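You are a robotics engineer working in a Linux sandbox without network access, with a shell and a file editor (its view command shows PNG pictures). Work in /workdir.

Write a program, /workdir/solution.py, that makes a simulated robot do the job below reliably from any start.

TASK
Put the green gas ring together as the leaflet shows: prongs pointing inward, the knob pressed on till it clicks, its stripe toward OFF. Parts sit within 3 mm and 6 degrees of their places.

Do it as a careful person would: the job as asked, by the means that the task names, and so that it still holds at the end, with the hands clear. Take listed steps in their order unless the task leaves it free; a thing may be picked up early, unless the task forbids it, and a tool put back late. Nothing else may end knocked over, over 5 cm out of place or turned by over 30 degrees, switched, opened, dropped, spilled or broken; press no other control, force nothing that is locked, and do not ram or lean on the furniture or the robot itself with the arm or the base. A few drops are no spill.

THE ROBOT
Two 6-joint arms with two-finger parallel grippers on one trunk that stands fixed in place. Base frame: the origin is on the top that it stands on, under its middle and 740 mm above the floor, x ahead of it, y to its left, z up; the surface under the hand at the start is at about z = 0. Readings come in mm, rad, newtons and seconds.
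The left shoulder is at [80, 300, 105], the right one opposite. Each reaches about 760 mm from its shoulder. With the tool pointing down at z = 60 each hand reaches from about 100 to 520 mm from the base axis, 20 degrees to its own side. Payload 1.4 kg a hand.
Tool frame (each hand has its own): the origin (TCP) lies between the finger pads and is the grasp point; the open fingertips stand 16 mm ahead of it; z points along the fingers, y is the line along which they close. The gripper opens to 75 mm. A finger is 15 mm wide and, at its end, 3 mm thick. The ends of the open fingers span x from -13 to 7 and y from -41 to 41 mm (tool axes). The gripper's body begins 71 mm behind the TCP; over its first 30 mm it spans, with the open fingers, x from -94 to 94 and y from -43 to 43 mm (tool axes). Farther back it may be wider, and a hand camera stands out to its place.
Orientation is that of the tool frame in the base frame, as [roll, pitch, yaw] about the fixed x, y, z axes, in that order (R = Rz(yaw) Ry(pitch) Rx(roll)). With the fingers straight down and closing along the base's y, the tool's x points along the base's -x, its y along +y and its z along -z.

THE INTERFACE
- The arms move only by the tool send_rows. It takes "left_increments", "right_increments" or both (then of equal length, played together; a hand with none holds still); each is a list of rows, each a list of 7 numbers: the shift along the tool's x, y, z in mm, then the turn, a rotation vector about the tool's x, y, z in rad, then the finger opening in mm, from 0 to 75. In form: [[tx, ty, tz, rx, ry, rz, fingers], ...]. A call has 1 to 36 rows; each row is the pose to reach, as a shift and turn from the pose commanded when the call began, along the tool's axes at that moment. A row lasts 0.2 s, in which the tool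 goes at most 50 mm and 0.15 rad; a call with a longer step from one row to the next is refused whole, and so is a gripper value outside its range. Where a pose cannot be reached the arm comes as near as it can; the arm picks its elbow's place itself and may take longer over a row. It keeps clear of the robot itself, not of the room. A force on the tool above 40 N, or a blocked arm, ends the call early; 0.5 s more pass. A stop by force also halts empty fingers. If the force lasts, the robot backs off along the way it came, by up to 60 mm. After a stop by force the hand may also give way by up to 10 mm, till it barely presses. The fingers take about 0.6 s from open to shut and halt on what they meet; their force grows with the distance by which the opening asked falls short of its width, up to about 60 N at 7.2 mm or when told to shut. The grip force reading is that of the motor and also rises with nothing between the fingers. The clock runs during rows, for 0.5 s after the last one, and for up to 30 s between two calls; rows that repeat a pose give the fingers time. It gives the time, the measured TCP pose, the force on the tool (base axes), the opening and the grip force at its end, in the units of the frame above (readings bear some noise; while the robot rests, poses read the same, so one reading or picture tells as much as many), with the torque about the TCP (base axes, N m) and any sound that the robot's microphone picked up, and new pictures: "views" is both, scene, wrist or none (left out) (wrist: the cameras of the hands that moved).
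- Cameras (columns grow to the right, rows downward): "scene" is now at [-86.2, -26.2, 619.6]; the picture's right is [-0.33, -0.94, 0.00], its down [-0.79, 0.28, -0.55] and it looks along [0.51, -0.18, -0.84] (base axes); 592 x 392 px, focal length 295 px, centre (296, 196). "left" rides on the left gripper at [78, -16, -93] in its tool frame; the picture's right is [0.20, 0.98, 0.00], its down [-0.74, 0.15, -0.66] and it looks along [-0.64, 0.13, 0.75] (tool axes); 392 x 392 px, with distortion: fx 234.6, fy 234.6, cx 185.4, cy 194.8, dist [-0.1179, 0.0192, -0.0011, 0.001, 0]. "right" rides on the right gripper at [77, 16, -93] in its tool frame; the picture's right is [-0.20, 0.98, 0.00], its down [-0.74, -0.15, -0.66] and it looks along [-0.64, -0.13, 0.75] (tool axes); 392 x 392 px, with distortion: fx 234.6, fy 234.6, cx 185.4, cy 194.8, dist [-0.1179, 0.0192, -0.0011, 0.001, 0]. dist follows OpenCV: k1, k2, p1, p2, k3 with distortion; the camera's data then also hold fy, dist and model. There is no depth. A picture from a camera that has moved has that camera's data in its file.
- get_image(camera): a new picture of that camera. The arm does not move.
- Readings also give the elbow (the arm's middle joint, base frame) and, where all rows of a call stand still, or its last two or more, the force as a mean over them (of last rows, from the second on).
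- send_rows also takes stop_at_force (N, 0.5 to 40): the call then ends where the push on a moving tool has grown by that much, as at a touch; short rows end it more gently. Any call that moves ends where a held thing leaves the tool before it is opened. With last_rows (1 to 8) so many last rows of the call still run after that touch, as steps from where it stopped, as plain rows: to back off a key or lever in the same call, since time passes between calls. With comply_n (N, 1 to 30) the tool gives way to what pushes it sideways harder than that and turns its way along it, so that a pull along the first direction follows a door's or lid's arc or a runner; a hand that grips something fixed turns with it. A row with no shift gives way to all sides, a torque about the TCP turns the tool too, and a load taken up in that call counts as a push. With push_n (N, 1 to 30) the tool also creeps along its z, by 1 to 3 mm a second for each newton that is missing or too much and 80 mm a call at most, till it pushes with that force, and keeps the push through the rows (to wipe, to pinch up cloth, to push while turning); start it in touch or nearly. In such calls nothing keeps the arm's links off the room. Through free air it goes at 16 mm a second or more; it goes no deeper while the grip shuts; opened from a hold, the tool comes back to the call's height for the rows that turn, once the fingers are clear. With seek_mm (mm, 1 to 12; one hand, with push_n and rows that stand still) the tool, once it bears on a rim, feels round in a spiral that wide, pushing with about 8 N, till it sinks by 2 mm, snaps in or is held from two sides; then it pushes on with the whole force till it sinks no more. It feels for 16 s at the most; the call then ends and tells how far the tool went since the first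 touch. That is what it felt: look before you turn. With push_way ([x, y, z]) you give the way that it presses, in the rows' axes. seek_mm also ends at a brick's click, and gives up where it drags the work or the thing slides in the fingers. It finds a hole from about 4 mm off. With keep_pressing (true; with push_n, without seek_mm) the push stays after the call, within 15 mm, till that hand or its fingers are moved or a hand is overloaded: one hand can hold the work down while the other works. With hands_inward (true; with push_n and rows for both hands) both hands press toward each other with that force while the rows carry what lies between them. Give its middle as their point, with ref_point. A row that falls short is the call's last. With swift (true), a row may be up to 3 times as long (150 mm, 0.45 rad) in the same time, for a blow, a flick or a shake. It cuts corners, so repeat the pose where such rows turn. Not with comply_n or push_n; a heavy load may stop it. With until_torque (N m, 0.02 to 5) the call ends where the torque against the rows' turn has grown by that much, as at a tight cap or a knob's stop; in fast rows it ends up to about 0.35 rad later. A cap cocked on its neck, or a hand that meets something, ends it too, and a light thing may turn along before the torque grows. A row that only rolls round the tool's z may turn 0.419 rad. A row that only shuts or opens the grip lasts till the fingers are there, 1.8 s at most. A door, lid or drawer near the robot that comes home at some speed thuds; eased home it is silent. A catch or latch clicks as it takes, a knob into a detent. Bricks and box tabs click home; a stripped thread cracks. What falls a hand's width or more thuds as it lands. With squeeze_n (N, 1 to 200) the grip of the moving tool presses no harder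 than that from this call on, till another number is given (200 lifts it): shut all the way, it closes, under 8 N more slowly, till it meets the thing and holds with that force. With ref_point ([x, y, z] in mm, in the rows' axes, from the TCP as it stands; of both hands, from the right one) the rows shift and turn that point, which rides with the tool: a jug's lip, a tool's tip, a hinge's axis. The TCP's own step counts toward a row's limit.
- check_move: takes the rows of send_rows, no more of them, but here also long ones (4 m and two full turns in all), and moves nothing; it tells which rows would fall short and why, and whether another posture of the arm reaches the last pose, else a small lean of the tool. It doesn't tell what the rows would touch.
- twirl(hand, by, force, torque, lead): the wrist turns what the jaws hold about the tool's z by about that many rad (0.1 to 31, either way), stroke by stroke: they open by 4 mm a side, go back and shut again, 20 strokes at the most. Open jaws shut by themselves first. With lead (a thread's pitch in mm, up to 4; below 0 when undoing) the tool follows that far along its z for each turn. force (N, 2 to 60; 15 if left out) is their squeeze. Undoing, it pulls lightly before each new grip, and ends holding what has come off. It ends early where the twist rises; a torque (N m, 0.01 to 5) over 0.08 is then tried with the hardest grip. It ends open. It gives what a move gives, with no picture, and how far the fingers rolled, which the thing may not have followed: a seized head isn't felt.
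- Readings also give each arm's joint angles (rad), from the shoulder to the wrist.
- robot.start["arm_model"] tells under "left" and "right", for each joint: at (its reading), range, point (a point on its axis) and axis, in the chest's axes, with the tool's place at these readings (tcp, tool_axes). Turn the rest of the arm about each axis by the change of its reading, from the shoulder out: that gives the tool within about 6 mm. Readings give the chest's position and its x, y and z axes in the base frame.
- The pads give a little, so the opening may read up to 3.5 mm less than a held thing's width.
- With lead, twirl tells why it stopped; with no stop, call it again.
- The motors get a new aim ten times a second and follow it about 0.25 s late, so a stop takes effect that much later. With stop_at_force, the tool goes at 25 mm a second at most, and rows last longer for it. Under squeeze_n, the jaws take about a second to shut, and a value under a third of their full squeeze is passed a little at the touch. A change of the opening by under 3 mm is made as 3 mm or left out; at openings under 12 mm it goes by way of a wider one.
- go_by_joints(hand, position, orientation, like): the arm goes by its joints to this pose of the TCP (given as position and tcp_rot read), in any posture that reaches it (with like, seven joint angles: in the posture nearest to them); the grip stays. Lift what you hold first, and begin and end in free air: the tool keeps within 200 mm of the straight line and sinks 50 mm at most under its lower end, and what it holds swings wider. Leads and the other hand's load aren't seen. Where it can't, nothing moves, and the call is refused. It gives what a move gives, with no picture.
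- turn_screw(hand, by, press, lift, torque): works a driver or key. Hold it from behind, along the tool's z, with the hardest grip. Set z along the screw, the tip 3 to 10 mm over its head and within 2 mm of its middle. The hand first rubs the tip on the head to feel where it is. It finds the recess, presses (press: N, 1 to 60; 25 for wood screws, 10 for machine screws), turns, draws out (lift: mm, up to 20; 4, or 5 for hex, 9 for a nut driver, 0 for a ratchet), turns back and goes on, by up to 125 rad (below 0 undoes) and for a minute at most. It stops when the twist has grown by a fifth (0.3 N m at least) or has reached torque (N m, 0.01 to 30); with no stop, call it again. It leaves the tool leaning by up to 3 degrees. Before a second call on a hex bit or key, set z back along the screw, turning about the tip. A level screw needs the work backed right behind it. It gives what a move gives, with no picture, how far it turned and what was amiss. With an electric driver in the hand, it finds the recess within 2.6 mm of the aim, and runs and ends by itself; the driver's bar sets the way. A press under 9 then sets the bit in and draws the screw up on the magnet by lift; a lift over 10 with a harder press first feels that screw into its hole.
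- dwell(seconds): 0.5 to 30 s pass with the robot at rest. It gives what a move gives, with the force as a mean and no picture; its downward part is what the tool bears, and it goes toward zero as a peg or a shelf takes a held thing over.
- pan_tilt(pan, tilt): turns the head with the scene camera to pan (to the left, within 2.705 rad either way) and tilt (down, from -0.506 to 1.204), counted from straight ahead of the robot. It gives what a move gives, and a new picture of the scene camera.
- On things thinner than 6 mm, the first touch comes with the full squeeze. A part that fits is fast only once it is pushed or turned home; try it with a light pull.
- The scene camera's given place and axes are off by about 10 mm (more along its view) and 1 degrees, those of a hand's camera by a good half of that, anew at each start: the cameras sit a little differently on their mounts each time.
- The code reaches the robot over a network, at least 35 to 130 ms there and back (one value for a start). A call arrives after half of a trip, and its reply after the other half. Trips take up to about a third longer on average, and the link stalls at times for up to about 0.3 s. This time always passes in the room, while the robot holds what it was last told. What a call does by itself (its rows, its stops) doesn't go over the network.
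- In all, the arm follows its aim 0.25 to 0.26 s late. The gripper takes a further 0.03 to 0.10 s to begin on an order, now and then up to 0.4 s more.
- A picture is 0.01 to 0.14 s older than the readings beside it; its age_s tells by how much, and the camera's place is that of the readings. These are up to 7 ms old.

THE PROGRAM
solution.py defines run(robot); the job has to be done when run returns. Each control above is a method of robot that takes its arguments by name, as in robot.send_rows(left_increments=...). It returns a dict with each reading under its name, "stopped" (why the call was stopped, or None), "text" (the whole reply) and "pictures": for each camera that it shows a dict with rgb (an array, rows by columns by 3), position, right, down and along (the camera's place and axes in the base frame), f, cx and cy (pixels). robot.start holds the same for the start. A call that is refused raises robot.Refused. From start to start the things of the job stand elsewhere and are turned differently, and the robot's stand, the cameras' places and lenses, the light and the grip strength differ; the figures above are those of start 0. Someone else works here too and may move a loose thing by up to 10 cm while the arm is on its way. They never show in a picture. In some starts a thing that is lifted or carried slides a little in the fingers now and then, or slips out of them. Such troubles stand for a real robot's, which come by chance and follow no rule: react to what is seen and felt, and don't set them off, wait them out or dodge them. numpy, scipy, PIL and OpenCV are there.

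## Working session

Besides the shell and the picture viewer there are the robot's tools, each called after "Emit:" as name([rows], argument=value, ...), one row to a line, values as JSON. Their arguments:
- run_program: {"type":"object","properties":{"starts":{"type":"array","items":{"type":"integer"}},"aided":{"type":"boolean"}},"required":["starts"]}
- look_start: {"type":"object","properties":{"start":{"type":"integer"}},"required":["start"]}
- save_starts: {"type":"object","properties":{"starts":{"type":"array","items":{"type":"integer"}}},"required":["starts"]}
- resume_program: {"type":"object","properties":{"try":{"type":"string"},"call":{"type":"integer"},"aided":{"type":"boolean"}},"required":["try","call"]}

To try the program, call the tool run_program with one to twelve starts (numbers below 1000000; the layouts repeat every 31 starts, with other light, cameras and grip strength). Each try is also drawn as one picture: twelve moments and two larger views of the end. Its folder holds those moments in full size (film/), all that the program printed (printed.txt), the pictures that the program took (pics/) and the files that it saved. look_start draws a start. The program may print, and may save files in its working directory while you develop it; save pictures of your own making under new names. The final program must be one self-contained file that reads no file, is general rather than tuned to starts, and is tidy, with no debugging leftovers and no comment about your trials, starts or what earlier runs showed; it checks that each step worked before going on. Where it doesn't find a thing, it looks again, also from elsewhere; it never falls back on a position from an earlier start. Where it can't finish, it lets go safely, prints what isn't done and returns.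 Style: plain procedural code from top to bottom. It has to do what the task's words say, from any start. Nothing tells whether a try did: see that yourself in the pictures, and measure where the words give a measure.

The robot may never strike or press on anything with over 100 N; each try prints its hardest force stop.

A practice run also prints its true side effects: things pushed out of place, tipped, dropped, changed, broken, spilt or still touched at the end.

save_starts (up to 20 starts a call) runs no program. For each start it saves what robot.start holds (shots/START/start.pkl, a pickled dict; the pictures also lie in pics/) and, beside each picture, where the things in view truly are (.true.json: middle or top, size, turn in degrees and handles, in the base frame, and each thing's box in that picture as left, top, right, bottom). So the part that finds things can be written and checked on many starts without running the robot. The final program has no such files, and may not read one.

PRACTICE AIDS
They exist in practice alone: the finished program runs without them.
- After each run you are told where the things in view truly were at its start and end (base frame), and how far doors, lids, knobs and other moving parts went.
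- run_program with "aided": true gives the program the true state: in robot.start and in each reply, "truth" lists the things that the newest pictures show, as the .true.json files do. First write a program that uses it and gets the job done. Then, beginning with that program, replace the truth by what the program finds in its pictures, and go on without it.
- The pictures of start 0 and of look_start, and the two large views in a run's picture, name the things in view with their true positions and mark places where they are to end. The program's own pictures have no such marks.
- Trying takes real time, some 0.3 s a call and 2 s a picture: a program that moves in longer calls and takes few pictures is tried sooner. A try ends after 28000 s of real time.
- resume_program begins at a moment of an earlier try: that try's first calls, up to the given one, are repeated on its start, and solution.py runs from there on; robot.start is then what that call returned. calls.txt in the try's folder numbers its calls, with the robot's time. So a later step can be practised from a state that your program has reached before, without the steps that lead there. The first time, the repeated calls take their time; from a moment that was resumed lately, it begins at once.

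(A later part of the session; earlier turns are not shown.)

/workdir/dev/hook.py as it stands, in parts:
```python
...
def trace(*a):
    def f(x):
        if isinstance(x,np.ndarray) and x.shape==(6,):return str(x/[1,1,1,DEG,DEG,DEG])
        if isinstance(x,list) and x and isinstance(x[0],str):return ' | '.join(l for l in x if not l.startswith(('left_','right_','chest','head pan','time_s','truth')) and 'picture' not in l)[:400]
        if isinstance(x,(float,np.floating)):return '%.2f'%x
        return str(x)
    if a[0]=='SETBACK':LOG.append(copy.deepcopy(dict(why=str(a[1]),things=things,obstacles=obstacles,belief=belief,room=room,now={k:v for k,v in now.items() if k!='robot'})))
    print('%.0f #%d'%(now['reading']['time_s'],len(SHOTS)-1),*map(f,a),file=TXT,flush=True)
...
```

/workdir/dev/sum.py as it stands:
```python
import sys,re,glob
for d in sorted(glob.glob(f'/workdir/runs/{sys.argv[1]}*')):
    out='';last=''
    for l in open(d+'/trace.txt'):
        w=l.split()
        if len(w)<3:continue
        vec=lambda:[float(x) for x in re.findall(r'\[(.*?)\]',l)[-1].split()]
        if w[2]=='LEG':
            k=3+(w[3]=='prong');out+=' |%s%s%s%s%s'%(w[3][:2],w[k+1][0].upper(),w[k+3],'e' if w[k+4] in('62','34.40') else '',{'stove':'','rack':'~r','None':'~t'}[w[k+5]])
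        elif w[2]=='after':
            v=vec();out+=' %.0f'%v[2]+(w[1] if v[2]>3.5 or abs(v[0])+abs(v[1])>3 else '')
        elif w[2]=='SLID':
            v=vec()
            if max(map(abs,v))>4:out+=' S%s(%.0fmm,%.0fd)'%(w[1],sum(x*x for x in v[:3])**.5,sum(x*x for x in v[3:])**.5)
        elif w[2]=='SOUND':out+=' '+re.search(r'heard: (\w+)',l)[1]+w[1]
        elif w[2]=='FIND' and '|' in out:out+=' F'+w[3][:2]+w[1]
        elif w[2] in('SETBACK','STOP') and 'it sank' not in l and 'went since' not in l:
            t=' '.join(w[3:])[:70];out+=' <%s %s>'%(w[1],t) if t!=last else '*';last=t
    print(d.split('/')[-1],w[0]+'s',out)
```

Emit:
run_program(starts=[34,48,57,70,32,47,13,19], aided=true)

```text
start 34: the program ran to its end; ended at 1248 s after 535 calls; force stops 0; side effects: none; picture: runs/026_start34/film.png
truly, at the start (base frame, mm): gas ring body middle [331.0, 110.0, 37.0], turned -96.0 degrees; enamel drip dish middle [413.0, 429.0, 10.0], turned -134.0 degrees; burner head middle [243.0, 321.0, 16.0], turned 0.0 degrees; brass flame ring middle [160.0, 298.0, 7.0], turned -14.0 degrees; burner cap middle [163.0, -98.0, 8.0], turned -157.0 degrees; iron pot prong middle [309.0, -92.0, 44.0], turned -155.0 degrees; iron pot prong middle [325.0, -128.0, 44.0], turned -155.0 degrees; iron pot prong middle [342.0, -165.0, 44.0], turned -155.0 degrees; iron pot prong middle [359.0, -201.0, 44.0], turned -155.0 degrees; gas ring knob middle [450.0, -138.0, 14.0], turned -106.0 degrees; wooden plunger middle [370.0, -385.0, 29.0], turned -90.0 degrees; drain plate middle [275.0, -385.0, 6.0], turned -90.0 degrees; support rack middle [316.0, -155.0, 12.0], turned -65.0 degrees; rubber buffer middle [197.0, -355.0, 8.0], turned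 90.0 degrees; leaflet middle [605.0, 75.0, 133.0], turned -90.0 degrees; press bar middle [380.0, -585.0, 7.0], turned -90.0 degrees
truly, at the end (base frame, mm): gas ring body middle [331.0, 110.0, 37.0], turned -96.0 degrees; enamel drip dish middle [413.0, 429.0, 10.0], turned -134.0 degrees; burner head middle [243.0, 321.0, 16.0], turned 0.0 degrees; brass flame ring middle [160.0, 298.0, 7.0], turned -14.0 degrees; burner cap middle [163.0, -98.0, 8.0], turned -157.0 degrees; iron pot prong middle [382.0, 57.0, 90.0], turned -53.0 degrees; iron pot prong middle [296.0, 136.0, 63.0], turned -66.0 degrees; iron pot prong middle [342.0, -165.0, 44.0], turned -155.0 degrees; iron pot prong middle [359.0, -201.0, 44.0], turned -155.0 degrees; gas ring knob middle [227.0, 121.0, 73.0], turned -94.0 degrees; tofu press base middle [255.0, -585.0, 67.0], turned -90.0 degrees; tomato cup middle [175.0, 765.0, 21.0], turned -76.0 degrees; long side board middle [335.0, -752.0, 40.0], turned -180.0 degrees; press bar middle [380.0, -585.0, 7.0], turned -90.0 degrees; drain plate middle [275.0, -385.0, 6.0], turned -90.0 degrees; long side board middle [335.0, -794.0, 40.0], turned -180.0 degrees
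Giving up: the prong 1 has fallen.
Not done: prong 1, prong 2, prong 3

start 48: the program ran to its end; ended at 1397 s after 585 calls; force stops 0; side effects: gr finger0 is still touched; picture: runs/026_start48/film.png
truly, at the start (base frame, mm): gas ring body middle [361.0, -138.0, 37.0], turned -42.0 degrees; enamel drip dish middle [138.0, 113.0, 10.0], turned -142.0 degrees; burner head middle [263.0, 40.0, 16.0], turned -61.0 degrees; brass flame ring middle [184.0, -27.0, 7.0], turned -124.0 degrees; burner cap middle [395.0, -484.0, 8.0], turned -123.0 degrees; iron pot prong middle [534.0, -208.0, 44.0], turned -116.0 degrees; iron pot prong middle [570.0, -225.0, 44.0], turned -116.0 degrees; iron pot prong middle [606.0, -243.0, 44.0], turned -116.0 degrees; iron pot prong middle [642.0, -261.0, 44.0], turned -116.0 degrees; gas ring knob middle [379.0, -379.0, 14.0], turned -64.0 degrees; support rack middle [579.0, -252.0, 12.0], turned -26.0 degrees; rubber buffer middle [602.0, -536.0, 8.0], turned 135.0 degrees; leaflet middle [548.0, 49.0, 133.0], turned -42.0 degrees; drain plate middle [679.0, -502.0, 6.0], turned -45.0 degrees; wooden plunger middle [746.0, -435.0, 29.0], turned -45.0 degrees
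truly, at the end (base frame, mm): gas ring body middle [361.0, -138.0, 37.0], turned -42.0 degrees; enamel drip dish middle [138.0, 113.0, 10.0], turned -142.0 degrees; burner head middle [263.0, 40.0, 16.0], turned -61.0 degrees; brass flame ring middle [184.0, -27.0, 7.0], turned -124.0 degrees; iron pot prong middle [363.0, -64.0, 90.0], turned 95.0 degrees; iron pot prong middle [434.0, -128.0, 90.0], turned 3.0 degrees; gas ring knob middle [292.0, -216.0, 73.0], turned -42.0 degrees; leaflet middle [548.0, 49.0, 133.0], turned -42.0 degrees; leaflet middle [-103.0, 674.0, 133.0], turned -45.0 degrees; support rack middle [579.0, -252.0, 12.0], turned -26.0 degrees; omelette cup middle [-339.0, 375.0, 21.0], turned -54.0 degrees; bean cup middle [-276.0, 304.0, 21.0], turned -39.0 degrees; tomato cup middle [-205.0, 240.0, 21.0], turned -31.0 degrees
aborted 1500

start 57: the program ran to its end; ended at 1381 s after 604 calls; force stops 0; side effects: gr finger2 is still touched; picture: runs/026_start57/film.png
truly, at the start (base frame, mm): gas ring body middle [355.0, -157.0, 37.0], turned -45.0 degrees; enamel drip dish middle [199.0, -24.0, 10.0], turned 33.0 degrees; burner head middle [94.0, -127.0, 16.0], turned -155.0 degrees; brass flame ring middle [170.0, 144.0, 7.0], turned -101.0 degrees; burner cap middle [497.0, -487.0, 8.0], turned 161.0 degrees; iron pot prong middle [497.0, -253.0, 44.0], turned -150.0 degrees; iron pot prong middle [517.0, -288.0, 44.0], turned -150.0 degrees; iron pot prong middle [537.0, -322.0, 44.0], turned -150.0 degrees; iron pot prong middle [557.0, -357.0, 44.0], turned -150.0 degrees; gas ring knob middle [702.0, -248.0, 14.0], turned 66.0 degrees; leaflet middle [498.0, 112.0, 133.0], turned -52.0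 degrees; rubber buffer middle [602.0, -536.0, 8.0], turned 135.0 degrees
truly, at the end (base frame, mm): gas ring body middle [355.0, -157.0, 37.0], turned -45.0 degrees; enamel drip dish middle [199.0, -24.0, 10.0], turned 33.0 degrees; burner head middle [94.0, -127.0, 16.0], turned -155.0 degrees; brass flame ring middle [170.0, 144.0, 7.0], turned -101.0 degrees; iron pot prong middle [429.0, -151.0, 90.0], turned 0.0 degrees; iron pot prong middle [360.0, -83.0, 90.0], turned 89.0 degrees; iron pot prong middle [361.0, -216.0, 108.0], turned -90.0 degrees; iron pot prong middle [557.0, -357.0, 44.0], turned -150.0 degrees; gas ring knob middle [281.0, -231.0, 73.0], turned -45.0 degrees; support rack middle [509.0, -315.0, 12.0], turned -60.0 degrees; leaflet middle [-103.0, 674.0, 133.0], turned -45.0 degrees; leaflet middle [498.0, 112.0, 133.0], turned -52.0 degrees; rubber buffer middle [602.0, -536.0, 8.0], turned 135.0 degrees; omelette cup middle [-339.0, 375.0, 21.0], turned -54.0 degrees; bean cup middle [-276.0, 304.0, 21.0], turned -39.0 degrees; drain plate middle [679.0, -502.0, 6.0], turned -45.0 degrees
aborted 1502

start 70: the program ran to its end; ended at 1456 s after 598 calls; force stops 0; side effects: gr finger0 is still touched; picture: runs/026_start70/film.png
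truly, at the start (base frame, mm): gas ring body middle [339.0, 149.0, 37.0], turned -94.0 degrees; enamel drip dish middle [352.0, 393.0, 10.0], turned -122.0 degrees; burner head middle [187.0, 359.0, 16.0], turned 154.0 degrees; brass flame ring middle [208.0, 470.0, 7.0], turned -153.0 degrees; burner cap middle [77.0, -93.0, 8.0], turned -13.0 degrees; iron pot prong middle [416.0, -29.0, 44.0], turned 178.0 degrees; iron pot prong middle [414.0, -69.0, 44.0], turned 178.0 degrees; iron pot prong middle [413.0, -109.0, 44.0], turned 178.0 degrees; iron pot prong middle [412.0, -149.0, 44.0], turned 178.0 degrees; gas ring knob middle [154.0, -218.0, 14.0], turned -144.0 degrees; wooden plunger middle [370.0, -335.0, 29.0], turned -90.0 degrees; drain plate middle [275.0, -335.0, 6.0], turned -90.0 degrees; leaflet middle [600.0, 184.0, 133.0], turned -91.0 degrees; rubber buffer middle [197.0, -305.0, 8.0], turned 90.0 degrees; support rack middle [394.0, -88.0, 12.0], turned -92.0 degrees; rubber buffer middle [197.0, -370.0, 8.0], turned 90.0 degrees
truly, at the end (base frame, mm): gas ring body middle [339.0, 149.0, 37.0], turned -94.0 degrees; enamel drip dish middle [352.0, 393.0, 10.0], turned -122.0 degrees; burner head middle [187.0, 359.0, 16.0], turned 154.0 degrees; brass flame ring middle [208.0, 470.0, 7.0], turned -153.0 degrees; burner cap middle [77.0, -93.0, 8.0], turned -13.0 degrees; iron pot prong middle [303.0, 200.0, 90.0], turned 132.0 degrees; iron pot prong middle [414.0, -69.0, 44.0], turned 178.0 degrees; iron pot prong middle [399.0, 193.0, 90.0], turned 41.0 degrees; iron pot prong middle [392.0, 97.0, 90.0], turned -49.0 degrees; gas ring knob middle [235.0, 156.0, 73.0], turned -95.0 degrees; leaflet middle [600.0, 184.0, 133.0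], turned -91.0 degrees; tofu press base middle [255.0, -535.0, 67.0], turned -90.0 degrees; support rack middle [393.0, -88.0, 12.0], turned -92.0 degrees; long side board middle [335.0, -702.0, 40.0], turned -180.0 degrees; long side board middle [335.0, -744.0, 40.0], turned -180.0 degrees; press bar middle [380.0, -535.0, 7.0], turned -90.0 degrees
aborted 1510

start 32: the program ran to its end; ended at 1277 s after 586 calls; force stops 0; side effects: none; picture: runs/026_start32/film.png
truly, at the start (base frame, mm): gas ring body middle [327.0, 528.0, 37.0], turned -89.0 degrees; enamel drip dish middle [315.0, 819.0, 10.0], turned -108.0 degrees; burner head middle [77.0, 610.0, 16.0], turned 156.0 degrees; brass flame ring middle [101.0, 763.0, 7.0], turned -13.0 degrees; burner cap middle [241.0, 231.0, 8.0], turned -26.0 degrees; iron pot prong middle [379.0, 329.0, 44.0], turned -166.0 degrees; iron pot prong middle [388.0, 290.0, 44.0], turned -166.0 degrees; iron pot prong middle [398.0, 251.0, 44.0], turned -166.0 degrees; iron pot prong middle [407.0, 212.0, 44.0], turned -166.0 degrees; gas ring knob middle [231.0, 343.0, 14.0], turned -137.0 degrees; support rack middle [373.0, 265.0, 12.0], turned -76.0 degrees; long side board middle [335.0, -352.0, 40.0], turned -180.0 degrees; long side board middle [335.0, -394.0, 40.0], turned -180.0 degrees; long board rack middle [335.0, -373.0, 10.0], turned -90.0 degrees; press bar middle [380.0, -185.0, 7.0], turned -90.0 degrees; leaflet middle [569.0, -185.0, 133.0], turned -90.0 degrees
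truly, at the end (base frame, mm): gas ring body middle [327.0, 528.0, 37.0], turned -89.0 degrees; enamel drip dish middle [315.0, 819.0, 10.0], turned -108.0 degrees; burner head middle [77.0, 610.0, 16.0], turned 156.0 degrees; brass flame ring middle [101.0, 763.0, 7.0], turned -13.0 degrees; burner cap middle [241.0, 231.0, 8.0], turned -26.0 degrees; iron pot prong middle [387.0, 293.0, 44.0], turned -166.0 degrees; iron pot prong middle [383.0, 577.0, 90.0], turned 46.0 degrees; iron pot prong middle [384.0, 481.0, 90.0], turned -45.0 degrees; gas ring knob middle [223.0, 527.0, 73.0], turned -88.0 degrees; support rack middle [373.0, 266.0, 12.0], turned -76.0 degrees; wooden plunger middle [370.0, 15.0, 29.0], turned -90.0 degrees; drain plate middle [275.0, 15.0, 6.0], turned -90.0 degrees; rubber buffer middle [197.0, 45.0, 8.0], turned 90.0 degrees; leaflet middle [594.0, 515.0, 133.0], turned -92.0 degrees; rubber buffer middle [197.0, -20.0, 8.0], turned 90.0 degrees; long board rack middle [335.0, -373.0, 10.0], turned -90.0 degrees
aborted 1482

start 47: the program ran to its end; ended at 1258 s after 522 calls; force stops 0; side effects: gr finger1 is still touched; picture: runs/026_start47/film.png
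truly, at the start (base frame, mm): gas ring body middle [300.0, 387.0, 37.0], turned -89.0 degrees; enamel drip dish middle [325.0, 693.0, 10.0], turned 103.0 degrees; burner head middle [110.0, 582.0, 16.0], turned 89.0 degrees; brass flame ring middle [193.0, 548.0, 7.0], turned 85.0 degrees; burner cap middle [414.0, 28.0, 8.0], turned 79.0 degrees; iron pot prong middle [271.0, 205.0, 44.0], turned 158.0 degrees; iron pot prong middle [256.0, 168.0, 44.0], turned 158.0 degrees; iron pot prong middle [241.0, 131.0, 44.0], turned 158.0 degrees; iron pot prong middle [226.0, 94.0, 44.0], turned 158.0 degrees; gas ring knob middle [519.0, 211.0, 14.0], turned -7.0 degrees; press bar middle [380.0, -285.0, 7.0], turned -90.0 degrees; leaflet middle [569.0, -285.0, 133.0], turned -90.0 degrees; tofu press base middle [255.0, -285.0, 67.0], turned -90.0 degrees; long side board middle [335.0, -452.0, 40.0], turned -180.0 degrees; long board rack middle [335.0, -473.0, 10.0], turned -90.0 degrees; long side board middle [335.0, -494.0, 40.0], turned -180.0 degrees
truly, at the end (base frame, mm): gas ring body middle [271.0, 397.0, 37.0], turned -89.0 degrees; enamel drip dish middle [325.0, 693.0, 10.0], turned 103.0 degrees; brass flame ring middle [193.0, 548.0, 7.0], turned 85.0 degrees; burner cap middle [414.0, 28.0, 8.0], turned 79.0 degrees; iron pot prong middle [271.0, 205.0, 44.0], turned 158.0 degrees; iron pot prong middle [229.0, 444.0, 90.0], turned 136.0 degrees; iron pot prong middle [329.0, 350.0, 90.0], turned -44.0 degrees; iron pot prong middle [326.0, 447.0, 90.0], turned 46.0 degrees; gas ring knob middle [167.0, 395.0, 73.0], turned -89.0 degrees; support rack middle [230.0, 157.0, 12.0], turned -112.0 degrees; leaflet middle [588.0, 477.0, 133.0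], turned -97.0 degrees; long board rack middle [335.0, -473.0, 10.0], turned -90.0 degrees; tofu press base middle [255.0, -285.0, 67.0], turned -90.0 degrees
aborted 1503

start 13: the program ran to its end; ended at 1386 s after 592 calls; force stops 0; side effects: gr finger2 is still touched; picture: runs/026_start13/film.png
truly, at the start (base frame, mm): gas ring body middle [337.0, 111.0, 37.0], turned -84.0 degrees; enamel drip dish middle [382.0, 331.0, 10.0], turned -106.0 degrees; burner head middle [242.0, 337.0, 16.0], turned 88.0 degrees; brass flame ring middle [125.0, 427.0, 7.0], turned 58.0 degrees; burner cap middle [121.0, -52.0, 8.0], turned 27.0 degrees; iron pot prong middle [351.0, -60.0, 44.0], turned -163.0 degrees; iron pot prong middle [362.0, -98.0, 44.0], turned -163.0 degrees; iron pot prong middle [374.0, -137.0, 44.0], turned -163.0 degrees; iron pot prong middle [385.0, -175.0, 44.0], turned -163.0 degrees; gas ring knob middle [227.0, -225.0, 14.0], turned -107.0 degrees; wooden plunger middle [370.0, -385.0, 29.0], turned -90.0 degrees; drain plate middle [275.0, -385.0, 6.0], turned -90.0 degrees; support rack middle [349.0, -123.0, 12.0], turned -73.0 degrees; rubber buffer middle [197.0, -355.0, 8.0], turned 90.0 degrees; leaflet middle [616.0, 85.0, 133.0], turned -90.0 degrees; press bar middle [380.0, -585.0, 7.0], turned -90.0 degrees
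truly, at the end (base frame, mm): gas ring body middle [337.0, 111.0, 37.0], turned -84.0 degrees; enamel drip dish middle [382.0, 331.0, 10.0], turned -106.0 degrees; burner head middle [242.0, 337.0, 16.0], turned 88.0 degrees; burner cap middle [121.0, -52.0, 8.0], turned 27.0 degrees; iron pot prong middle [388.0, 164.0, 90.0], turned 51.0 degrees; iron pot prong middle [399.0, 69.0, 90.0], turned -39.0 degrees; iron pot prong middle [294.0, 154.0, 102.0], turned 141.0 degrees; iron pot prong middle [385.0, -173.0, 44.0], turned -163.0 degrees; gas ring knob middle [234.0, 100.0, 73.0], turned -83.0 degrees; support rack middle [348.0, -122.0, 12.0], turned -73.0 degrees; tofu press base middle [255.0, -585.0, 67.0], turned -90.0 degrees; leaflet middle [616.0, 85.0, 133.0], turned -90.0 degrees; long side board middle [335.0, -752.0, 40.0], turned -180.0 degrees; press bar middle [380.0, -585.0, 7.0], turned -90.0 degrees; long side board middle [335.0, -794.0, 40.0], turned -180.0 degrees; drain plate middle [275.0, -385.0, 6.0], turned -90.0 degrees
aborted 1502

start 19: the program ran to its end; ended at 1337 s after 586 calls; force stops 0; side effects: gr finger0 is still touched; picture: runs/026_start19/film.png
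truly, at the start (base frame, mm): gas ring body middle [312.0, 405.0, 37.0], turned -90.0 degrees; enamel drip dish middle [308.0, 676.0, 10.0], turned 151.0 degrees; burner head middle [122.0, 451.0, 16.0], turned 139.0 degrees; brass flame ring middle [83.0, 656.0, 7.0], turned 61.0 degrees; burner cap middle [395.0, 46.0, 8.0], turned 86.0 degrees; iron pot prong middle [320.0, 245.0, 44.0], turned 158.0 degrees; iron pot prong middle [305.0, 208.0, 44.0], turned 158.0 degrees; iron pot prong middle [290.0, 171.0, 44.0], turned 158.0 degrees; iron pot prong middle [275.0, 134.0, 44.0], turned 158.0 degrees; gas ring knob middle [180.0, 242.0, 14.0], turned 165.0 degrees; press bar middle [380.0, -285.0, 7.0], turned -90.0 degrees; leaflet middle [569.0, -285.0, 133.0], turned -90.0 degrees; tofu press base middle [255.0, -285.0, 67.0], turned -90.0 degrees; support rack middle [279.0, 197.0, 12.0], turned -112.0 degrees; long side board middle [335.0, -452.0, 40.0], turned -180.0 degrees; leaflet middle [606.0, 307.0, 133.0], turned -88.0 degrees
truly, at the end (base frame, mm): gas ring body middle [325.0, 500.0, 37.0], turned -90.0 degrees; enamel drip dish middle [308.0, 676.0, 10.0], turned 151.0 degrees; burner head middle [122.0, 451.0, 16.0], turned 139.0 degrees; brass flame ring middle [83.0, 656.0, 7.0], turned 61.0 degrees; burner cap middle [395.0, 46.0, 8.0], turned 86.0 degrees; iron pot prong middle [285.0, 453.0, 90.0], turned -135.0 degrees; iron pot prong middle [285.0, 549.0, 90.0], turned 135.0 degrees; iron pot prong middle [381.0, 452.0, 90.0], turned -45.0 degrees; gas ring knob middle [221.0, 501.0, 73.0], turned -90.0 degrees; support rack middle [277.0, 198.0, 12.0], turned -111.0 degrees; leaflet middle [606.0, 307.0, 133.0], turned -88.0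 degrees; tofu press base middle [255.0, -285.0, 67.0], turned -90.0 degrees
aborted 1502
```

```bash
cd /workdir/dev; cat > q2.py <<'EOF'
import re,glob,sys,numpy as np
R=[]
for d in sorted(glob.glob(f'/workdir/runs/{sys.argv[1]}*')):
    for l in open(d+'/trace.txt'):
        if ' TRIAL ' in l:
            w=l.split('[')[0].split();V=[np.array(x.split(),float) for x in re.findall(r'\[(.*?)\]',l)]
            e=8.5 if w[3]=='knob' else 14
            R.append(dict(run=d[-2:],n=w[1],name=w[3],hand=w[4],tilt=int(w[5]),on=w[6],s=w[7],a=float(w[8]),d=float(w[9]),r=float(w[10]),dx=float(w[11]),dy=float(w[12]),m0=V[0],m2=V[1],m=V[2],i1=V[0][2]<e-2,i2=V[2][2]<e-2))
def tab(S,key):
    print('  ',key if isinstance(key,str) else '',end=' ')
    f=(lambda r:r[key]) if isinstance(key,str) else key
    for v in sorted({f(r) for r in S}):
        T=[r for r in S if f(r)==v];print(f"{v}: {sum(r['i1'] for r in T)},{sum(r['i2'] for r in T)}/{len(T)}",end=' | ')
    print()
for name in ('prong','knob'):
    for s in 'AW':
        S=[r for r in R if r['name']==name and r['s']==s];print(name,s,len(S))
        for k in ['run',lambda r:abs(r['dx']),lambda r:abs(r['dy'])]+(['a','d','r',lambda r:(r['a'],r['r']),lambda r:(r['d'],r['r']),lambda r:(r['a'],r['d'])] if s=='W' else []):tab(S,k)
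np.set_printoptions(precision=1,suppress=True)
if len(sys.argv)>2:
  for r in R:
    if r['name']==sys.argv[2] and not r['i2']:print(r['run'],r['n'],r['hand'][0],r['tilt'],r['s'],r['a'],r['d'],r['r'],r['dx'],r['dy'],r['m0'][:3],r['m2'][:3],r['m'])
EOF
python3 q2.py 026 prong
```

```text
prong A 39
   run 13: 0,4/6 | 19: 0,4/6 | 32: 0,1/1 | 34: 0,0/2 | 47: 0,7/8 | 48: 0,4/7 | 57: 0,2/4 | 70: 0,5/5 | 
    0.0: 0,15/15 | 1.5: 0,10/13 | 3.0: 0,2/11 | 
    0.0: 0,12/17 | 1.0: 0,6/11 | 2.0: 0,9/11 | 
prong W 196
   run 13: 15,20/28 | 19: 11,21/24 | 32: 16,22/27 | 34: 7,13/19 | 47: 11,16/20 | 48: 7,13/26 | 57: 14,21/25 | 70: 14,19/27 | 
    0.0: 52,71/85 | 1.5: 28,41/58 | 3.0: 15,33/53 | 
    0.0: 36,52/64 | 1.0: 33,49/65 | 2.0: 26,44/67 | 
   a 0.35: 23,45/64 | 0.6: 37,54/74 | 0.9: 35,46/58 | 
   d 4.0: 31,76/104 | 8.0: 64,69/92 | 
   r 2.5: 46,68/95 | 5.0: 49,77/101 | 
    (0.35, 2.5): 11,21/32 | (0.35, 5.0): 12,24/32 | (0.6, 2.5): 16,21/29 | (0.6, 5.0): 21,33/45 | (0.9, 2.5): 19,26/34 | (0.9, 5.0): 16,20/24 | 
    (4.0, 2.5): 17,36/52 | (4.0, 5.0): 14,40/52 | (8.0, 2.5): 29,32/43 | (8.0, 5.0): 35,37/49 | 
    (0.35, 4.0): 9,29/43 | (0.35, 8.0): 14,16/21 | (0.6, 4.0): 4,19/28 | (0.6, 8.0): 33,35/46 | (0.9, 4.0): 18,28/33 | (0.9, 8.0): 17,18/25 | 
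knob A 6
   run 13: 0,1/1 | 19: 0,0/1 | 34: 0,1/1 | 47: 0,0/1 | 57: 0,0/1 | 70: 0,0/1 | 
    0.0: 0,1/3 | 1.5: 0,1/1 | 3.0: 0,0/2 | 
    0.0: 0,1/2 | 1.0: 0,1/2 | 2.0: 0,0/2 | 
knob W 58
   run 13: 4,4/7 | 19: 1,1/7 | 32: 1,5/8 | 34: 3,4/7 | 47: 2,5/7 | 48: 3,5/8 | 57: 3,4/7 | 70: 0,6/7 | 
    0.0: 9,15/20 | 1.5: 5,12/17 | 3.0: 3,7/21 | 
    0.0: 8,17/26 | 1.0: 4,10/19 | 2.0: 5,7/13 | 
   a 0.35: 7,16/25 | 0.6: 4,11/18 | 0.9: 6,7/15 | 
   d 4.0: 4,19/32 | 8.0: 13,15/26 | 
   r 2.5: 6,15/26 | 5.0: 11,19/32 | 
    (0.35, 2.5): 2,5/10 | (0.35, 5.0): 5,11/15 | (0.6, 2.5): 2,8/11 | (0.6, 5.0): 2,3/7 | (0.9, 2.5): 2,2/5 | (0.9, 5.0): 4,5/10 | 
    (4.0, 2.5): 2,9/15 | (4.0, 5.0): 2,10/17 | (8.0, 2.5): 4,6/11 | (8.0, 5.0): 9,9/15 | 
    (0.35, 4.0): 2,10/15 | (0.35, 8.0): 5,6/10 | (0.6, 4.0): 0,6/9 | (0.6, 8.0): 4,5/9 | (0.9, 4.0): 2,3/8 | (0.9, 8.0): 4,4/7 | 
13 #64 r 16 W 0.6 8.0 5.0 1.5 0.0 [ 2.9  0.2 13.6] [ 5.8  0.5 13.8] [ 5.9 -0.2 14.1  0.3 -1.7  0.2]
13 #72 r 16 W 0.9 8.0 5.0 1.5 1.0 [ 4.5  0.8 13.8] [ 6.5  1.2 14. ] [ 6.8  0.1 14.   0.3 -1.9 -0. ]
13 #74 r 16 W 0.6 8.0 5.0 0.0 2.0 [ 2.   2.6 13.8] [ 3.6  1.4 14.2] [ 3.8  1.4 14.   0.3 -1.5 -0. ]
13 #76 r 16 W 0.6 8.0 5.0 1.5 0.0 [ 3.8  0.3 13.7] [ 5.  -0.9 13.7] [ 5.   0.1 14.  -0.2 -1.8  0.3]
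13 #78 r 16 W 0.35 4.0 2.5 -3.0 -2.0 [-2.6 -0.9 13.6] [-2.2 -0.8 13.6] [-2.2 -0.6 13.8  0.1 -0.6 -0.1]
13 #91 l 16 A 0.0 0.0 0.0 -3.0 1.0 [-2.3  0.9 17.4] [-7.1  1.7 13.9] [-7.   0.6 14.5 -0.3  3.9 -0.3]
13 #97 l 16 W 0.35 8.0 5.0 1.5 2.0 [ 0.5  2.7 15.4] [-1.8  2.8 15.4] [-1.9  4.  15.3  0.3  1.5 -0. ]
13 #155 r 8 A 0.0 0.0 0.0 -1.5 1.0 [-1.5  1.5 18.6] [ 2.4  3.6 14.5] [ 1.1  4.3 14.5  1.2 -2.   0.8]
13 #189 l 16 W 0.35 8.0 2.5 3.0 1.0 [ 3.   1.1 15.2] [ 3.6  0.8 15.1] [ 4.   1.2 15.5  0.1 -1.4 -0.1]
13 #195 l 16 W 0.6 8.0 5.0 3.0 2.0 [ 3.7  1.7 15.1] [ 4.7  2.2 15.1] [ 4.8  1.8 15.4  0.3 -1.5  0.2]
19 #73 l -10 A 0.0 0.0 0.0 -1.5 -2.0 [-1.7 -2.3 18.6] [-5.9 -5.2 15.5] [-4.4 -5.2 15.6 -2.2  3.2  0.6]
19 #105 l 23 A 0.0 0.0 0.0 -3.0 0.0 [-3.2  0.1 19.3] [-9.8  0.  14.6] [-9.7  0.7 14.9  0.7  6.   0.2]
19 #109 l 23 W 0.9 8.0 2.5 -1.5 -2.0 [-4.2 -2.6 14.8] [-5.  -2.1 15. ] [-5.  -2.8 15.4  0.1  1.5  0.3]
19 #133 l -10 W 0.9 8.0 2.5 -1.5 -1.0 [-3.  -2.6 14.4] [-5.2 -2.6 14.2] [-4.  -3.  14.5 -0.8  0.7 -0.1]
19 #180 l 0 W 0.9 8.0 2.5 3.0 0.0 [ 2.   0.6 14. ] [ 1.1  1.1 13.8] [ 1.6  0.6 14.5  1.3  0.2  0.4]
32 #65 l 0 W 0.9 4.0 5.0 0.0 -2.0 [ 0.3 -2.4 15.7] [-2.6 -5.1 16.1] [-2.6 -4.8 16.1 -1.   0.6 -0.1]
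32 #108 l 23 W 0.35 8.0 5.0 -3.0 -2.0 [-3.9 -1.8 15.6] [-7.5 -1.4 15.4] [-7.8 -1.7 15.7  0.1  1.5  0.1]
32 #114 l 23 W 0.9 4.0 2.5 0.0 -2.0 [-1.5 -3.2 15.7] [-4.  -0.9 15.6] [-4.2 -2.2 15.9  0.3  1.1  0.1]
32 #151 l 0 W 0.9 8.0 2.5 -3.0 0.0 [-4.  -0.1 13.9] [-5.5 -1.1 14.1] [-5.8 -0.3 14.3 -0.8  0.5 -0.2]
32 #179 l -10 W 0.6 8.0 5.0 -1.5 1.0 [-3.   2.3 14.7] [-4.3  2.3 14.7] [-3.5  2.6 15.5  1.4  0.3  0.3]
34 #73 r 16 A 0.0 0.0 0.0 3.0 -1.0 [ 3.6 -2.  18.1] [ 8.3 -0.5 14.7] [ 8.2 -0.2 14.3  1.2 -3.8 -0.5]
34 #79 r 16 W 0.6 4.0 5.0 3.0 2.0 [ 5.1  3.1 14.4] [ 4.9  3.  14.4] [ 4.8  2.7 14.6  0.5 -0.9  0.1]
34 #95 l 16 W 0.35 4.0 2.5 1.5 -1.0 [-0.5 -1.1 12.4] [-0.1 -1.6 12.1] [-0.3 -0.5 12.3  0.1  0.5  0. ]
34 #108 l 16 W 0.35 4.0 5.0 0.0 1.0 [-0.3 -0.2 12.7] [-4.2 -1.1 14.3] [-3.9 -1.3 14.7 -0.3  1.  -0.2]
34 #110 l 16 W 0.6 8.0 5.0 -3.0 -1.0 [-2.7 -1.2 14.9] [-7.7 -1.2 14.8] [-7.9 -0.5 15.1  0.   1.3 -0.1]
34 #130 r 16 W 0.35 8.0 2.5 3.0 0.0 [ 2.6  0.7 14.3] [ 2.8  0.6 14. ] [ 3.1  0.7 14.5  0.3 -1.1 -0.1]
34 #139 r 16 W 0.35 8.0 5.0 3.0 0.0 [ 2.5  1.5 14.9] [ 4.7  2.  14.5] [ 4.7  1.6 14.5  0.6 -1.3  0.1]
34 #142 r 16 A 0.0 0.0 0.0 3.0 1.0 [ 2.9  1.4 17.5] [ 5.9  3.6 15.2] [ 6.   3.1 14.8  1.1 -2.7 -0.1]
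47 #88 l 0 A 0.0 0.0 0.0 3.0 0.0 [ 3.6  0.1 18.4] [ 2.7  1.3 14.8] [ 3.5  0.9 15.1  0.8  0.1  0.8]
47 #101 l 8 W 0.6 8.0 5.0 -3.0 -1.0 [-4.1 -0.7 15.7] [-4.2  0.2 15.5] [-3.8 -0.6 16.2  0.6  1.3  0.1]
47 #110 l 8 W 0.35 4.0 5.0 0.0 2.0 [-1.4  1.1 16.2] [-1.9  1.3 16. ] [-1.9  0.7 16.4 -0.1  0.6  0.2]
47 #117 l 8 W 0.6 8.0 2.5 0.0 1.0 [-0.9 -0.2 15. ] [-1.1  0.4 15. ] [-0.6  0.3 15.6  0.1  1.  -0.3]
47 #176 l 0 W 0.6 4.0 2.5 -3.0 -2.0 [-3.9 -2.2 14.2] [-3.8 -1.9 14.3] [-3.8 -2.6 14.4  0.7 -0.1  0.3]
48 #61 r -19 W 0.6 8.0 2.5 0.0 2.0 [ 1.1  1.6 14.2] [ 3.   0.6 14.5] [ 2.2  1.6 15.  -0.5 -0.8 -0.4]
48 #120 r 23 W 0.35 4.0 2.5 -3.0 -2.0 [-2.  -2.1 13.4] [-0.9 -1.6 12.7] [-0.9 -1.2 13.   0.  -0.8 -0. ]
48 #123 r 23 A 0.0 0.0 0.0 3.0 0.0 [ 3.2 -0.  19.6] [ 5.9 -2.3 14.2] [ 6.  -2.  14.3 -2.5 -2.2 -1.3]
48 #127 r 23 A 0.0 0.0 0.0 -3.0 0.0 [-3.3  0.4 18. ] [-2.5 -1.8 13.9] [-2.8 -1.3 14.2 -2.1 -0.6 -1.6]
48 #140 r 23 W 0.35 4.0 2.5 -3.0 -2.0 [-1.3 -1.2 12.9] [-0.9 -0.7 12.3] [-0.7 -0.6 12.4  0.1 -0.7  0.1]
48 #155 r 8 W 0.6 4.0 5.0 1.5 1.0 [ 0.5  0.1 13.8] [ 0.4 -0.1 13.2] [-0.2 -0.3 13.6  0.4  0.4 -0.3]
48 #157 r 8 A 0.0 0.0 0.0 3.0 0.0 [ 3.1 -0.2 17.3] [ 1.4  0.9 15.7] [ 3.2  1.8 15.4  1.8  0.5 -0.4]
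48 #163 r 8 W 0.9 8.0 2.5 -1.5 -2.0 [-0.2 -0.1 13.3] [-0.6  0.3 12.6] [-0.5 -0.  12.8  1.   0.2 -0.8]
48 #166 r 8 W 0.35 4.0 2.5 0.0 -2.0 [ 0.6 -2.4 15.5] [ 0.1 -0.1 13.8] [-0.3 -0.  13.7  0.5  0.2 -0.2]
48 #168 r 8 W 0.35 4.0 2.5 -3.0 0.0 [-1.4 -0.2 13.8] [-1.4 -0.2 13.6] [-0.9 -0.1 13.7  0.2  0.1 -0.2]
48 #171 r 8 W 0.9 4.0 2.5 0.0 1.0 [-0.4  0.2 13.7] [ 0.4  0.2 13.6] [-0.  -0.1 13.8  0.3  0.4 -0.1]
48 #185 r 8 W 0.35 4.0 2.5 3.0 0.0 [ 0.7  0.  13.3] [ 0.9 -0.1 13.1] [ 0.1 -0.7 13.6  0.4  0.8 -0.1]
48 #187 r 8 W 0.9 4.0 2.5 3.0 -1.0 [ 3.8 -0.7 15.6] [ 3.8 -0.6 15.4] [ 4.4 -0.  15.2  0.6  0.   0.4]
48 #190 r 8 W 0.35 4.0 2.5 0.0 1.0 [ 0.2  0.2 13.8] [ 0.   0.1 13.6] [-0.  -0.2 13.5  0.1  0.1 -0.4]
48 #193 r 8 W 0.9 4.0 5.0 1.5 0.0 [-0.4 -0.3 13.7] [ 0.2  0.2 13.7] [ 0.  -0.2 13.6  0.8  0.3 -0.4]
48 #196 r 8 W 0.6 4.0 5.0 -1.5 -1.0 [-1.4 -0.6 13.6] [-0.6  0.3 13.7] [-0.8 -0.2 13.6  0.7  0.2 -0.3]
57 #104 r 16 A 0.0 0.0 0.0 1.5 -2.0 [ 2.  -1.  17.5] [-0.8 -3.  15.2] [-0.6 -3.6 15.2 -0.8  2.7  0.9]
57 #112 r 16 W 0.6 4.0 2.5 -3.0 -2.0 [-4.5 -2.3 14.7] [-5.4 -2.1 14.9] [-6.  -1.8 14.8 -0.1  0.9 -0. ]
57 #137 r 16 W 0.6 4.0 2.5 0.0 -2.0 [ 0.2 -2.9 13.8] [ 0.8 -2.9 13.8] [ 0.7 -2.8 14.2 -0.5 -0.6 -0.1]
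57 #169 r 8 W 0.35 4.0 5.0 -1.5 2.0 [-2.9  3.5 14.7] [-4.   5.8 15.1] [-5.4  5.3 15.   1.2  0.8 -0.2]
57 #173 r 8 A 0.0 0.0 0.0 -3.0 1.0 [-2.8  0.6 18.8] [-4.2  3.2 14.7] [-4.   3.4 15.   1.8  1.4 -0. ]
57 #184 r 8 W 0.35 4.0 2.5 0.0 2.0 [-1.3  3.  15.2] [-1.2  3.  15.2] [-1.7  3.2 14.9  0.4  0.6 -0.3]
70 #70 r 23 W 0.35 4.0 5.0 1.5 0.0 [ 1.4  0.9 16.1] [ 4.4  2.2 15.8] [ 4.7  1.8 16.   0.7 -1.4  0.1]
70 #76 r 23 W 0.35 4.0 5.0 3.0 0.0 [ 2.2  1.6 16.1] [ 5.8  2.1 16.1] [ 5.5  3.  15.7  0.7 -1.4  0.1]
70 #103 l 16 W 0.6 8.0 2.5 1.5 -2.0 [ 0.9 -2.1 14.7] [-0.5 -1.7 14.8] [ 0.  -3.5 15.1 -0.5  1.2  0.1]
70 #110 l 16 W 0.6 8.0 2.5 -1.5 -2.0 [-2.5 -1.6 14.4] [-3.5 -1.3 14.4] [-3.6 -0.9 14.6 -0.1  1.2 -0.1]
70 #124 r 23 W 0.6 4.0 5.0 0.0 2.0 [-0.1  1.8 13. ] [ 0.6  2.6 15.9] [ 0.3  2.8 15.8  0.4 -0.8  0.1]
70 #129 r 23 W 0.6 4.0 2.5 1.5 0.0 [ 2.1  0.3 14.2] [ 3.6  0.6 14.4] [ 3.7  0.2 14.6  0.2 -1.2 -0.1]
70 #167 l 8 W 0.9 8.0 5.0 0.0 1.0 [-0.1  3.  15.6] [-0.1  4.4 15.5] [ 0.   4.7 15.4  1.8  0.4 -0.2]
70 #191 l 23 W 0.6 4.0 5.0 3.0 -1.0 [ 4.6 -0.8 14.7] [ 6.4  1.8 14.6] [ 6.6  1.6 14.7  1.1 -1.3  0.2]
```

```bash
cd /workdir/dev; python3 q2.py 026 knob | tail -28; cat >> q2.py <<'EOF'
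print()
for name in ('prong','knob'):
  for s in 'AW':
    for lo,hi in ((0,.1),(.1,1.1),(1.1,1.9),(1.9,2.6),(2.6,9)):
        S=[r for r in R if r['name']==name and r['s']==s and lo<=np.hypot(r['dx'],r['dy'])<hi]
        e=14.2 if name=='prong' else 8
        print(name,s,hi,sum(r['i1'] or (s=='W' and r['m0'][2]<e and abs(r['m0'][0])<1.6 and abs(r['m0'][1])<1.3) for r in S),sum(r['i2'] for r in S),len(S),end=' | ')
    print()
EOF
python3 q2.py 026 | tail -4; for r in ../runs/026*; do echo -n "${r: -2}: "; grep " DOWN " $r/trace.txt | sed -E 's/.*DOWN ([a-z])[a-z]* \[.*\] \[(.*)\]/\1 \2/' | awk '{printf "%s%.1f ",$1,$4}'; echo; done; python3 sum.py 026
```

```text
13 #36 r 16 W 0.6 4.0 5.0 0.0 1.0 [ 0.7  2.2 10.1] [ 1.5  4.6 10.1] [-0.4  5.4 10.7  1.2 -1.   0.1]
13 #39 r 16 W 0.6 8.0 5.0 3.0 2.0 [ 4.2  2.9 10.3] [ 4.4  4.5 10.3] [ 4.8  3.9 10.8  1.4 -1.1 -0.1]
13 #51 r 16 W 0.9 4.0 5.0 0.0 0.0 [-0.8 -0.1  7.9] [-0.   0.   6.9] [-0.1  0.1  6.9  0.3 -0.6  0.2]
19 #41 l 8 A 0.0 0.0 0.0 3.0 0.0 [ 2.8 -0.4 12.9] [ 2.8  0.8 10.8] [ 2.5  0.7 10.6  0.6 -0.5  0.7]
19 #43 l 8 W 0.6 8.0 5.0 -3.0 -1.0 [-3.3 -0.5  9.9] [-3.5 -0.  10. ] [-3.6 -0.6 10.2  1.1 -0.4  0.4]
19 #46 l 8 W 0.35 8.0 5.0 3.0 0.0 [ 3.1  0.8 10.3] [ 2.5  1.4 10.5] [ 3.1  0.8 10.6  1.3 -1.   0.2]
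19 #51 l 8 W 0.35 4.0 2.5 1.5 2.0 [ 2.1  2.3 10.4] [ 2.2  2.4 10.4] [ 2.6  1.8 10.5  0.5 -0.5 -0.2]
19 #54 l 8 W 0.35 4.0 5.0 3.0 -1.0 [ 2.8 -0.3 10.4] [ 2.4 -0.3 10.4] [ 2.8 -0.3 10.6  1.  -0.5 -0.2]
19 #57 l 8 W 0.9 8.0 5.0 -3.0 -2.0 [-2.5 -1.3  9.9] [-2.5 -0.9  9.7] [-2.5 -1.4 10.2  1.2 -0.7  0.1]
19 #60 l 8 W 0.6 8.0 2.5 0.0 1.0 [0.7 2.1 9.9] [0.7 2.1 9.9] [ 0.6  2.  10.6  1.  -0.7  0.2]
32 #32 l 8 W 0.35 4.0 2.5 -3.0 1.0 [-3.   0.8  8.9] [-2.6  0.7  8.9] [-2.9  0.2  9.7  0.3 -0.7 -0.1]
32 #51 l 8 W 0.6 4.0 2.5 -3.0 1.0 [-3.1  0.7  9.6] [-3.   0.4  9.5] [-3.2  0.7  9.8  0.7 -0.3 -0. ]
32 #54 l 8 W 0.35 8.0 2.5 3.0 0.0 [2.9 1.  9.8] [2.4 1.4 9.6] [ 2.5  1.1 10.   1.1 -0.3 -0. ]
34 #36 r 16 W 0.9 4.0 5.0 1.5 -1.0 [ 0.9  0.3 10.4] [ 1.5  1.1 10.2] [ 3.4  0.6 10.6  1.5 -0.8  0. ]
34 #45 r 16 W 0.9 4.0 5.0 3.0 0.0 [ 3.1  0.8 10.1] [ 4.3  0.6 10.4] [ 3.6  1.  10.5  0.7 -0.5 -0. ]
34 #48 r 16 W 0.9 4.0 5.0 1.5 -2.0 [ 1.8 -1.1 10. ] [-0.3 -0.6  8. ] [-0.5 -0.6  8.2  0.8 -0.1  0.1]
47 #38 l 29 W 0.35 8.0 5.0 0.0 1.0 [-0.5  0.5  8.6] [1.4 2.4 7.8] [ 1.9  2.9  9.6  1.2 -1.1  0.4]
47 #41 l 29 W 0.9 8.0 2.5 -1.5 -2.0 [-0.9 -2.1  8.4] [ 1.  -1.5  8.2] [-0.6 -0.9  9.5  0.8 -1.4  0.1]
47 #61 l 29 A 0.0 0.0 0.0 0.0 -2.0 [-0.  -1.6 13.4] [-0.3 -1.5  9.3] [ 0.1 -2.   9.6 -0.1 -5.6 -0.4]
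48 #36 r 8 W 0.35 4.0 2.5 3.0 0.0 [ 3.3  0.  10.1] [ 2.7 -0.6 10. ] [ 2.9 -0.2 10.4 -0.4 -0.6  0.1]
48 #41 r 8 W 0.6 8.0 5.0 0.0 2.0 [-0.1  2.2  9.6] [0.1 2.3 9.6] [ 0.2  2.1 10.2 -0.2 -0.8 -0.2]
48 #44 r 8 W 0.9 4.0 2.5 3.0 0.0 [ 3.6 -0.3 10.2] [ 3.1 -0.2 10.2] [ 3.1 -0.  10.3 -0.1 -0.2 -0.1]
57 #41 r 0 W 0.9 8.0 2.5 -3.0 0.0 [-2.7  0.5 10.2] [-2.6  0.6 10.1] [-3.3  0.4 10.6 -0.2 -0.7 -0.3]
57 #44 r 0 A 0.0 0.0 0.0 0.0 -1.0 [ 0.2 -0.6 13.1] [ 1.7 -1.8 11. ] [ 1.8 -1.5 11.1 -1.5 -0.4 -0.7]
57 #47 r 0 W 0.35 4.0 5.0 3.0 -1.0 [ 3.7 -1.2 10.8] [ 3.6 -0.9 10.6] [ 3.5 -0.9 11.1  0.1 -0.9  0.1]
57 #58 r 0 W 0.6 4.0 2.5 1.5 0.0 [ 2.1  0.3 10.5] [ 1.5  0.2 10.5] [ 1.1  0.7 11.2 -0.1 -0.8  0.1]
70 #33 l 29 A 0.0 0.0 0.0 3.0 2.0 [ 3.   1.6 13.5] [ 5.5 -0.6 11.3] [ 5.9  0.1 11.  -3.3 -5.3  0.4]
70 #47 l 29 W 0.35 8.0 2.5 -3.0 0.0 [-2.7 -0.   9.7] [-2.1  0.1  9.7] [-2.1 -0.2 10.  -0.2 -0.9 -0.2]
prong A 0.1 0 7 7 | prong A 1.1 0 4 4 | prong A 1.9 0 6 7 | prong A 2.6 0 8 10 | prong A 9 0 2 11 | 
prong W 0.1 21 22 22 | prong W 1.1 26 25 30 | prong W 1.9 34 31 42 | prong W 2.6 30 34 49 | prong W 9 22 33 53 | 
knob A 0.1 0 1 1 | knob A 1.1 0 0 1 | knob A 1.9 0 1 1 | knob A 2.6 0 0 1 | knob A 9 0 0 2 | 
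knob W 0.1 3 4 5 | knob W 1.1 5 7 10 | knob W 1.9 7 9 11 | knob W 2.6 5 7 11 | knob W 9 4 7 21 | 
13: k2.8 p1.1 p1.7 p1.6 p1.7 p0.3 p0.5 p0.5 p1.5 
19: p1.2 p1.4 p1.2 p1.3 p1.2 p0.8 p0.9 p1.1 p1.2 p0.6 p0.7 p0.5 
32: k1.8 k2.3 p1.8 p1.8 p1.8 p1.8 p1.3 p0.9 p0.9 p0.8 p1.0 p2.0 p1.8 
34: k3.0 k3.1 p0.5 p3.9 p0.3 p0.4 
47: k1.8 k1.7 k1.9 p0.8 p0.9 p0.9 p0.2 p0.2 p0.2 p0.2 p0.4 p0.2 p0.4 p0.2 
48: k2.5 k2.6 k2.7 p1.0 p0.8 p0.9 p1.0 p0.2 p0.1 p0.6 
57: k3.4 p0.4 p0.5 p0.4 p0.1 p0.1 p0.2 p0.1 p1.2 p1.2 p-0.2 
70: k2.9 k2.9 p7.7 p1.9 p1.3 p1.5 p1.4 p1.2 p1.5 p0.9 p0.8 
026_start13 1386s  |knR16 snap#56 0 |prR16 -0 |prL16 2 |prL0 2 |prR8~r 0 |prL16
026_start19 1337s  |knL0 <#21 lost sight of the stove> Fst#21 |knL8 snap#63 0 |prL-10 1 |prL23 1 |prL-10 1 |prL0 0 |prL8
026_start32 1277s  <#7 lost sight of the stove> |knL8 snap#58 0 |prL0 2#88 |prL23 15#120 2 |prL0 <#130 lost sight of the rack> Fra#130 1 |prL-10 2* Fra#190* Fra#193* Fra#197* Fra#200*
026_start34 1248s  |knR16 snap#54 0 |prR16 0 |prL16 14#116 1 |prR16 1 |prL8 <#159 stopped in row 8 (left hand): the held thing left the tool; the comman> <#159 the left arm was stopped: stopped in row 8 (left hand): the held thing>
026_start47 1258s  <#11 lost sight of the stove> |knL29 snap#64 0 |prL0 1 |prL8 15#122 2 |prL-10 0 |prL0
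026_start48 1397s  |knR8 snap#51 0 |prR-19 1 |prR16 1 |prR23 -0 |prR8 <#171 no way to carry the prong 0> 1 |prR8
026_start57 1380s  |knR49~t |knR0 snap#64 0 |prR16 0 |prR16 1 |prR16 -0 |prR8 1 |prR16
026_start70 1456s  |knL29 snap#54 0 |prR23 2 |prL16 1 |prR23 -0#146 |prL8 1 |prL23
```

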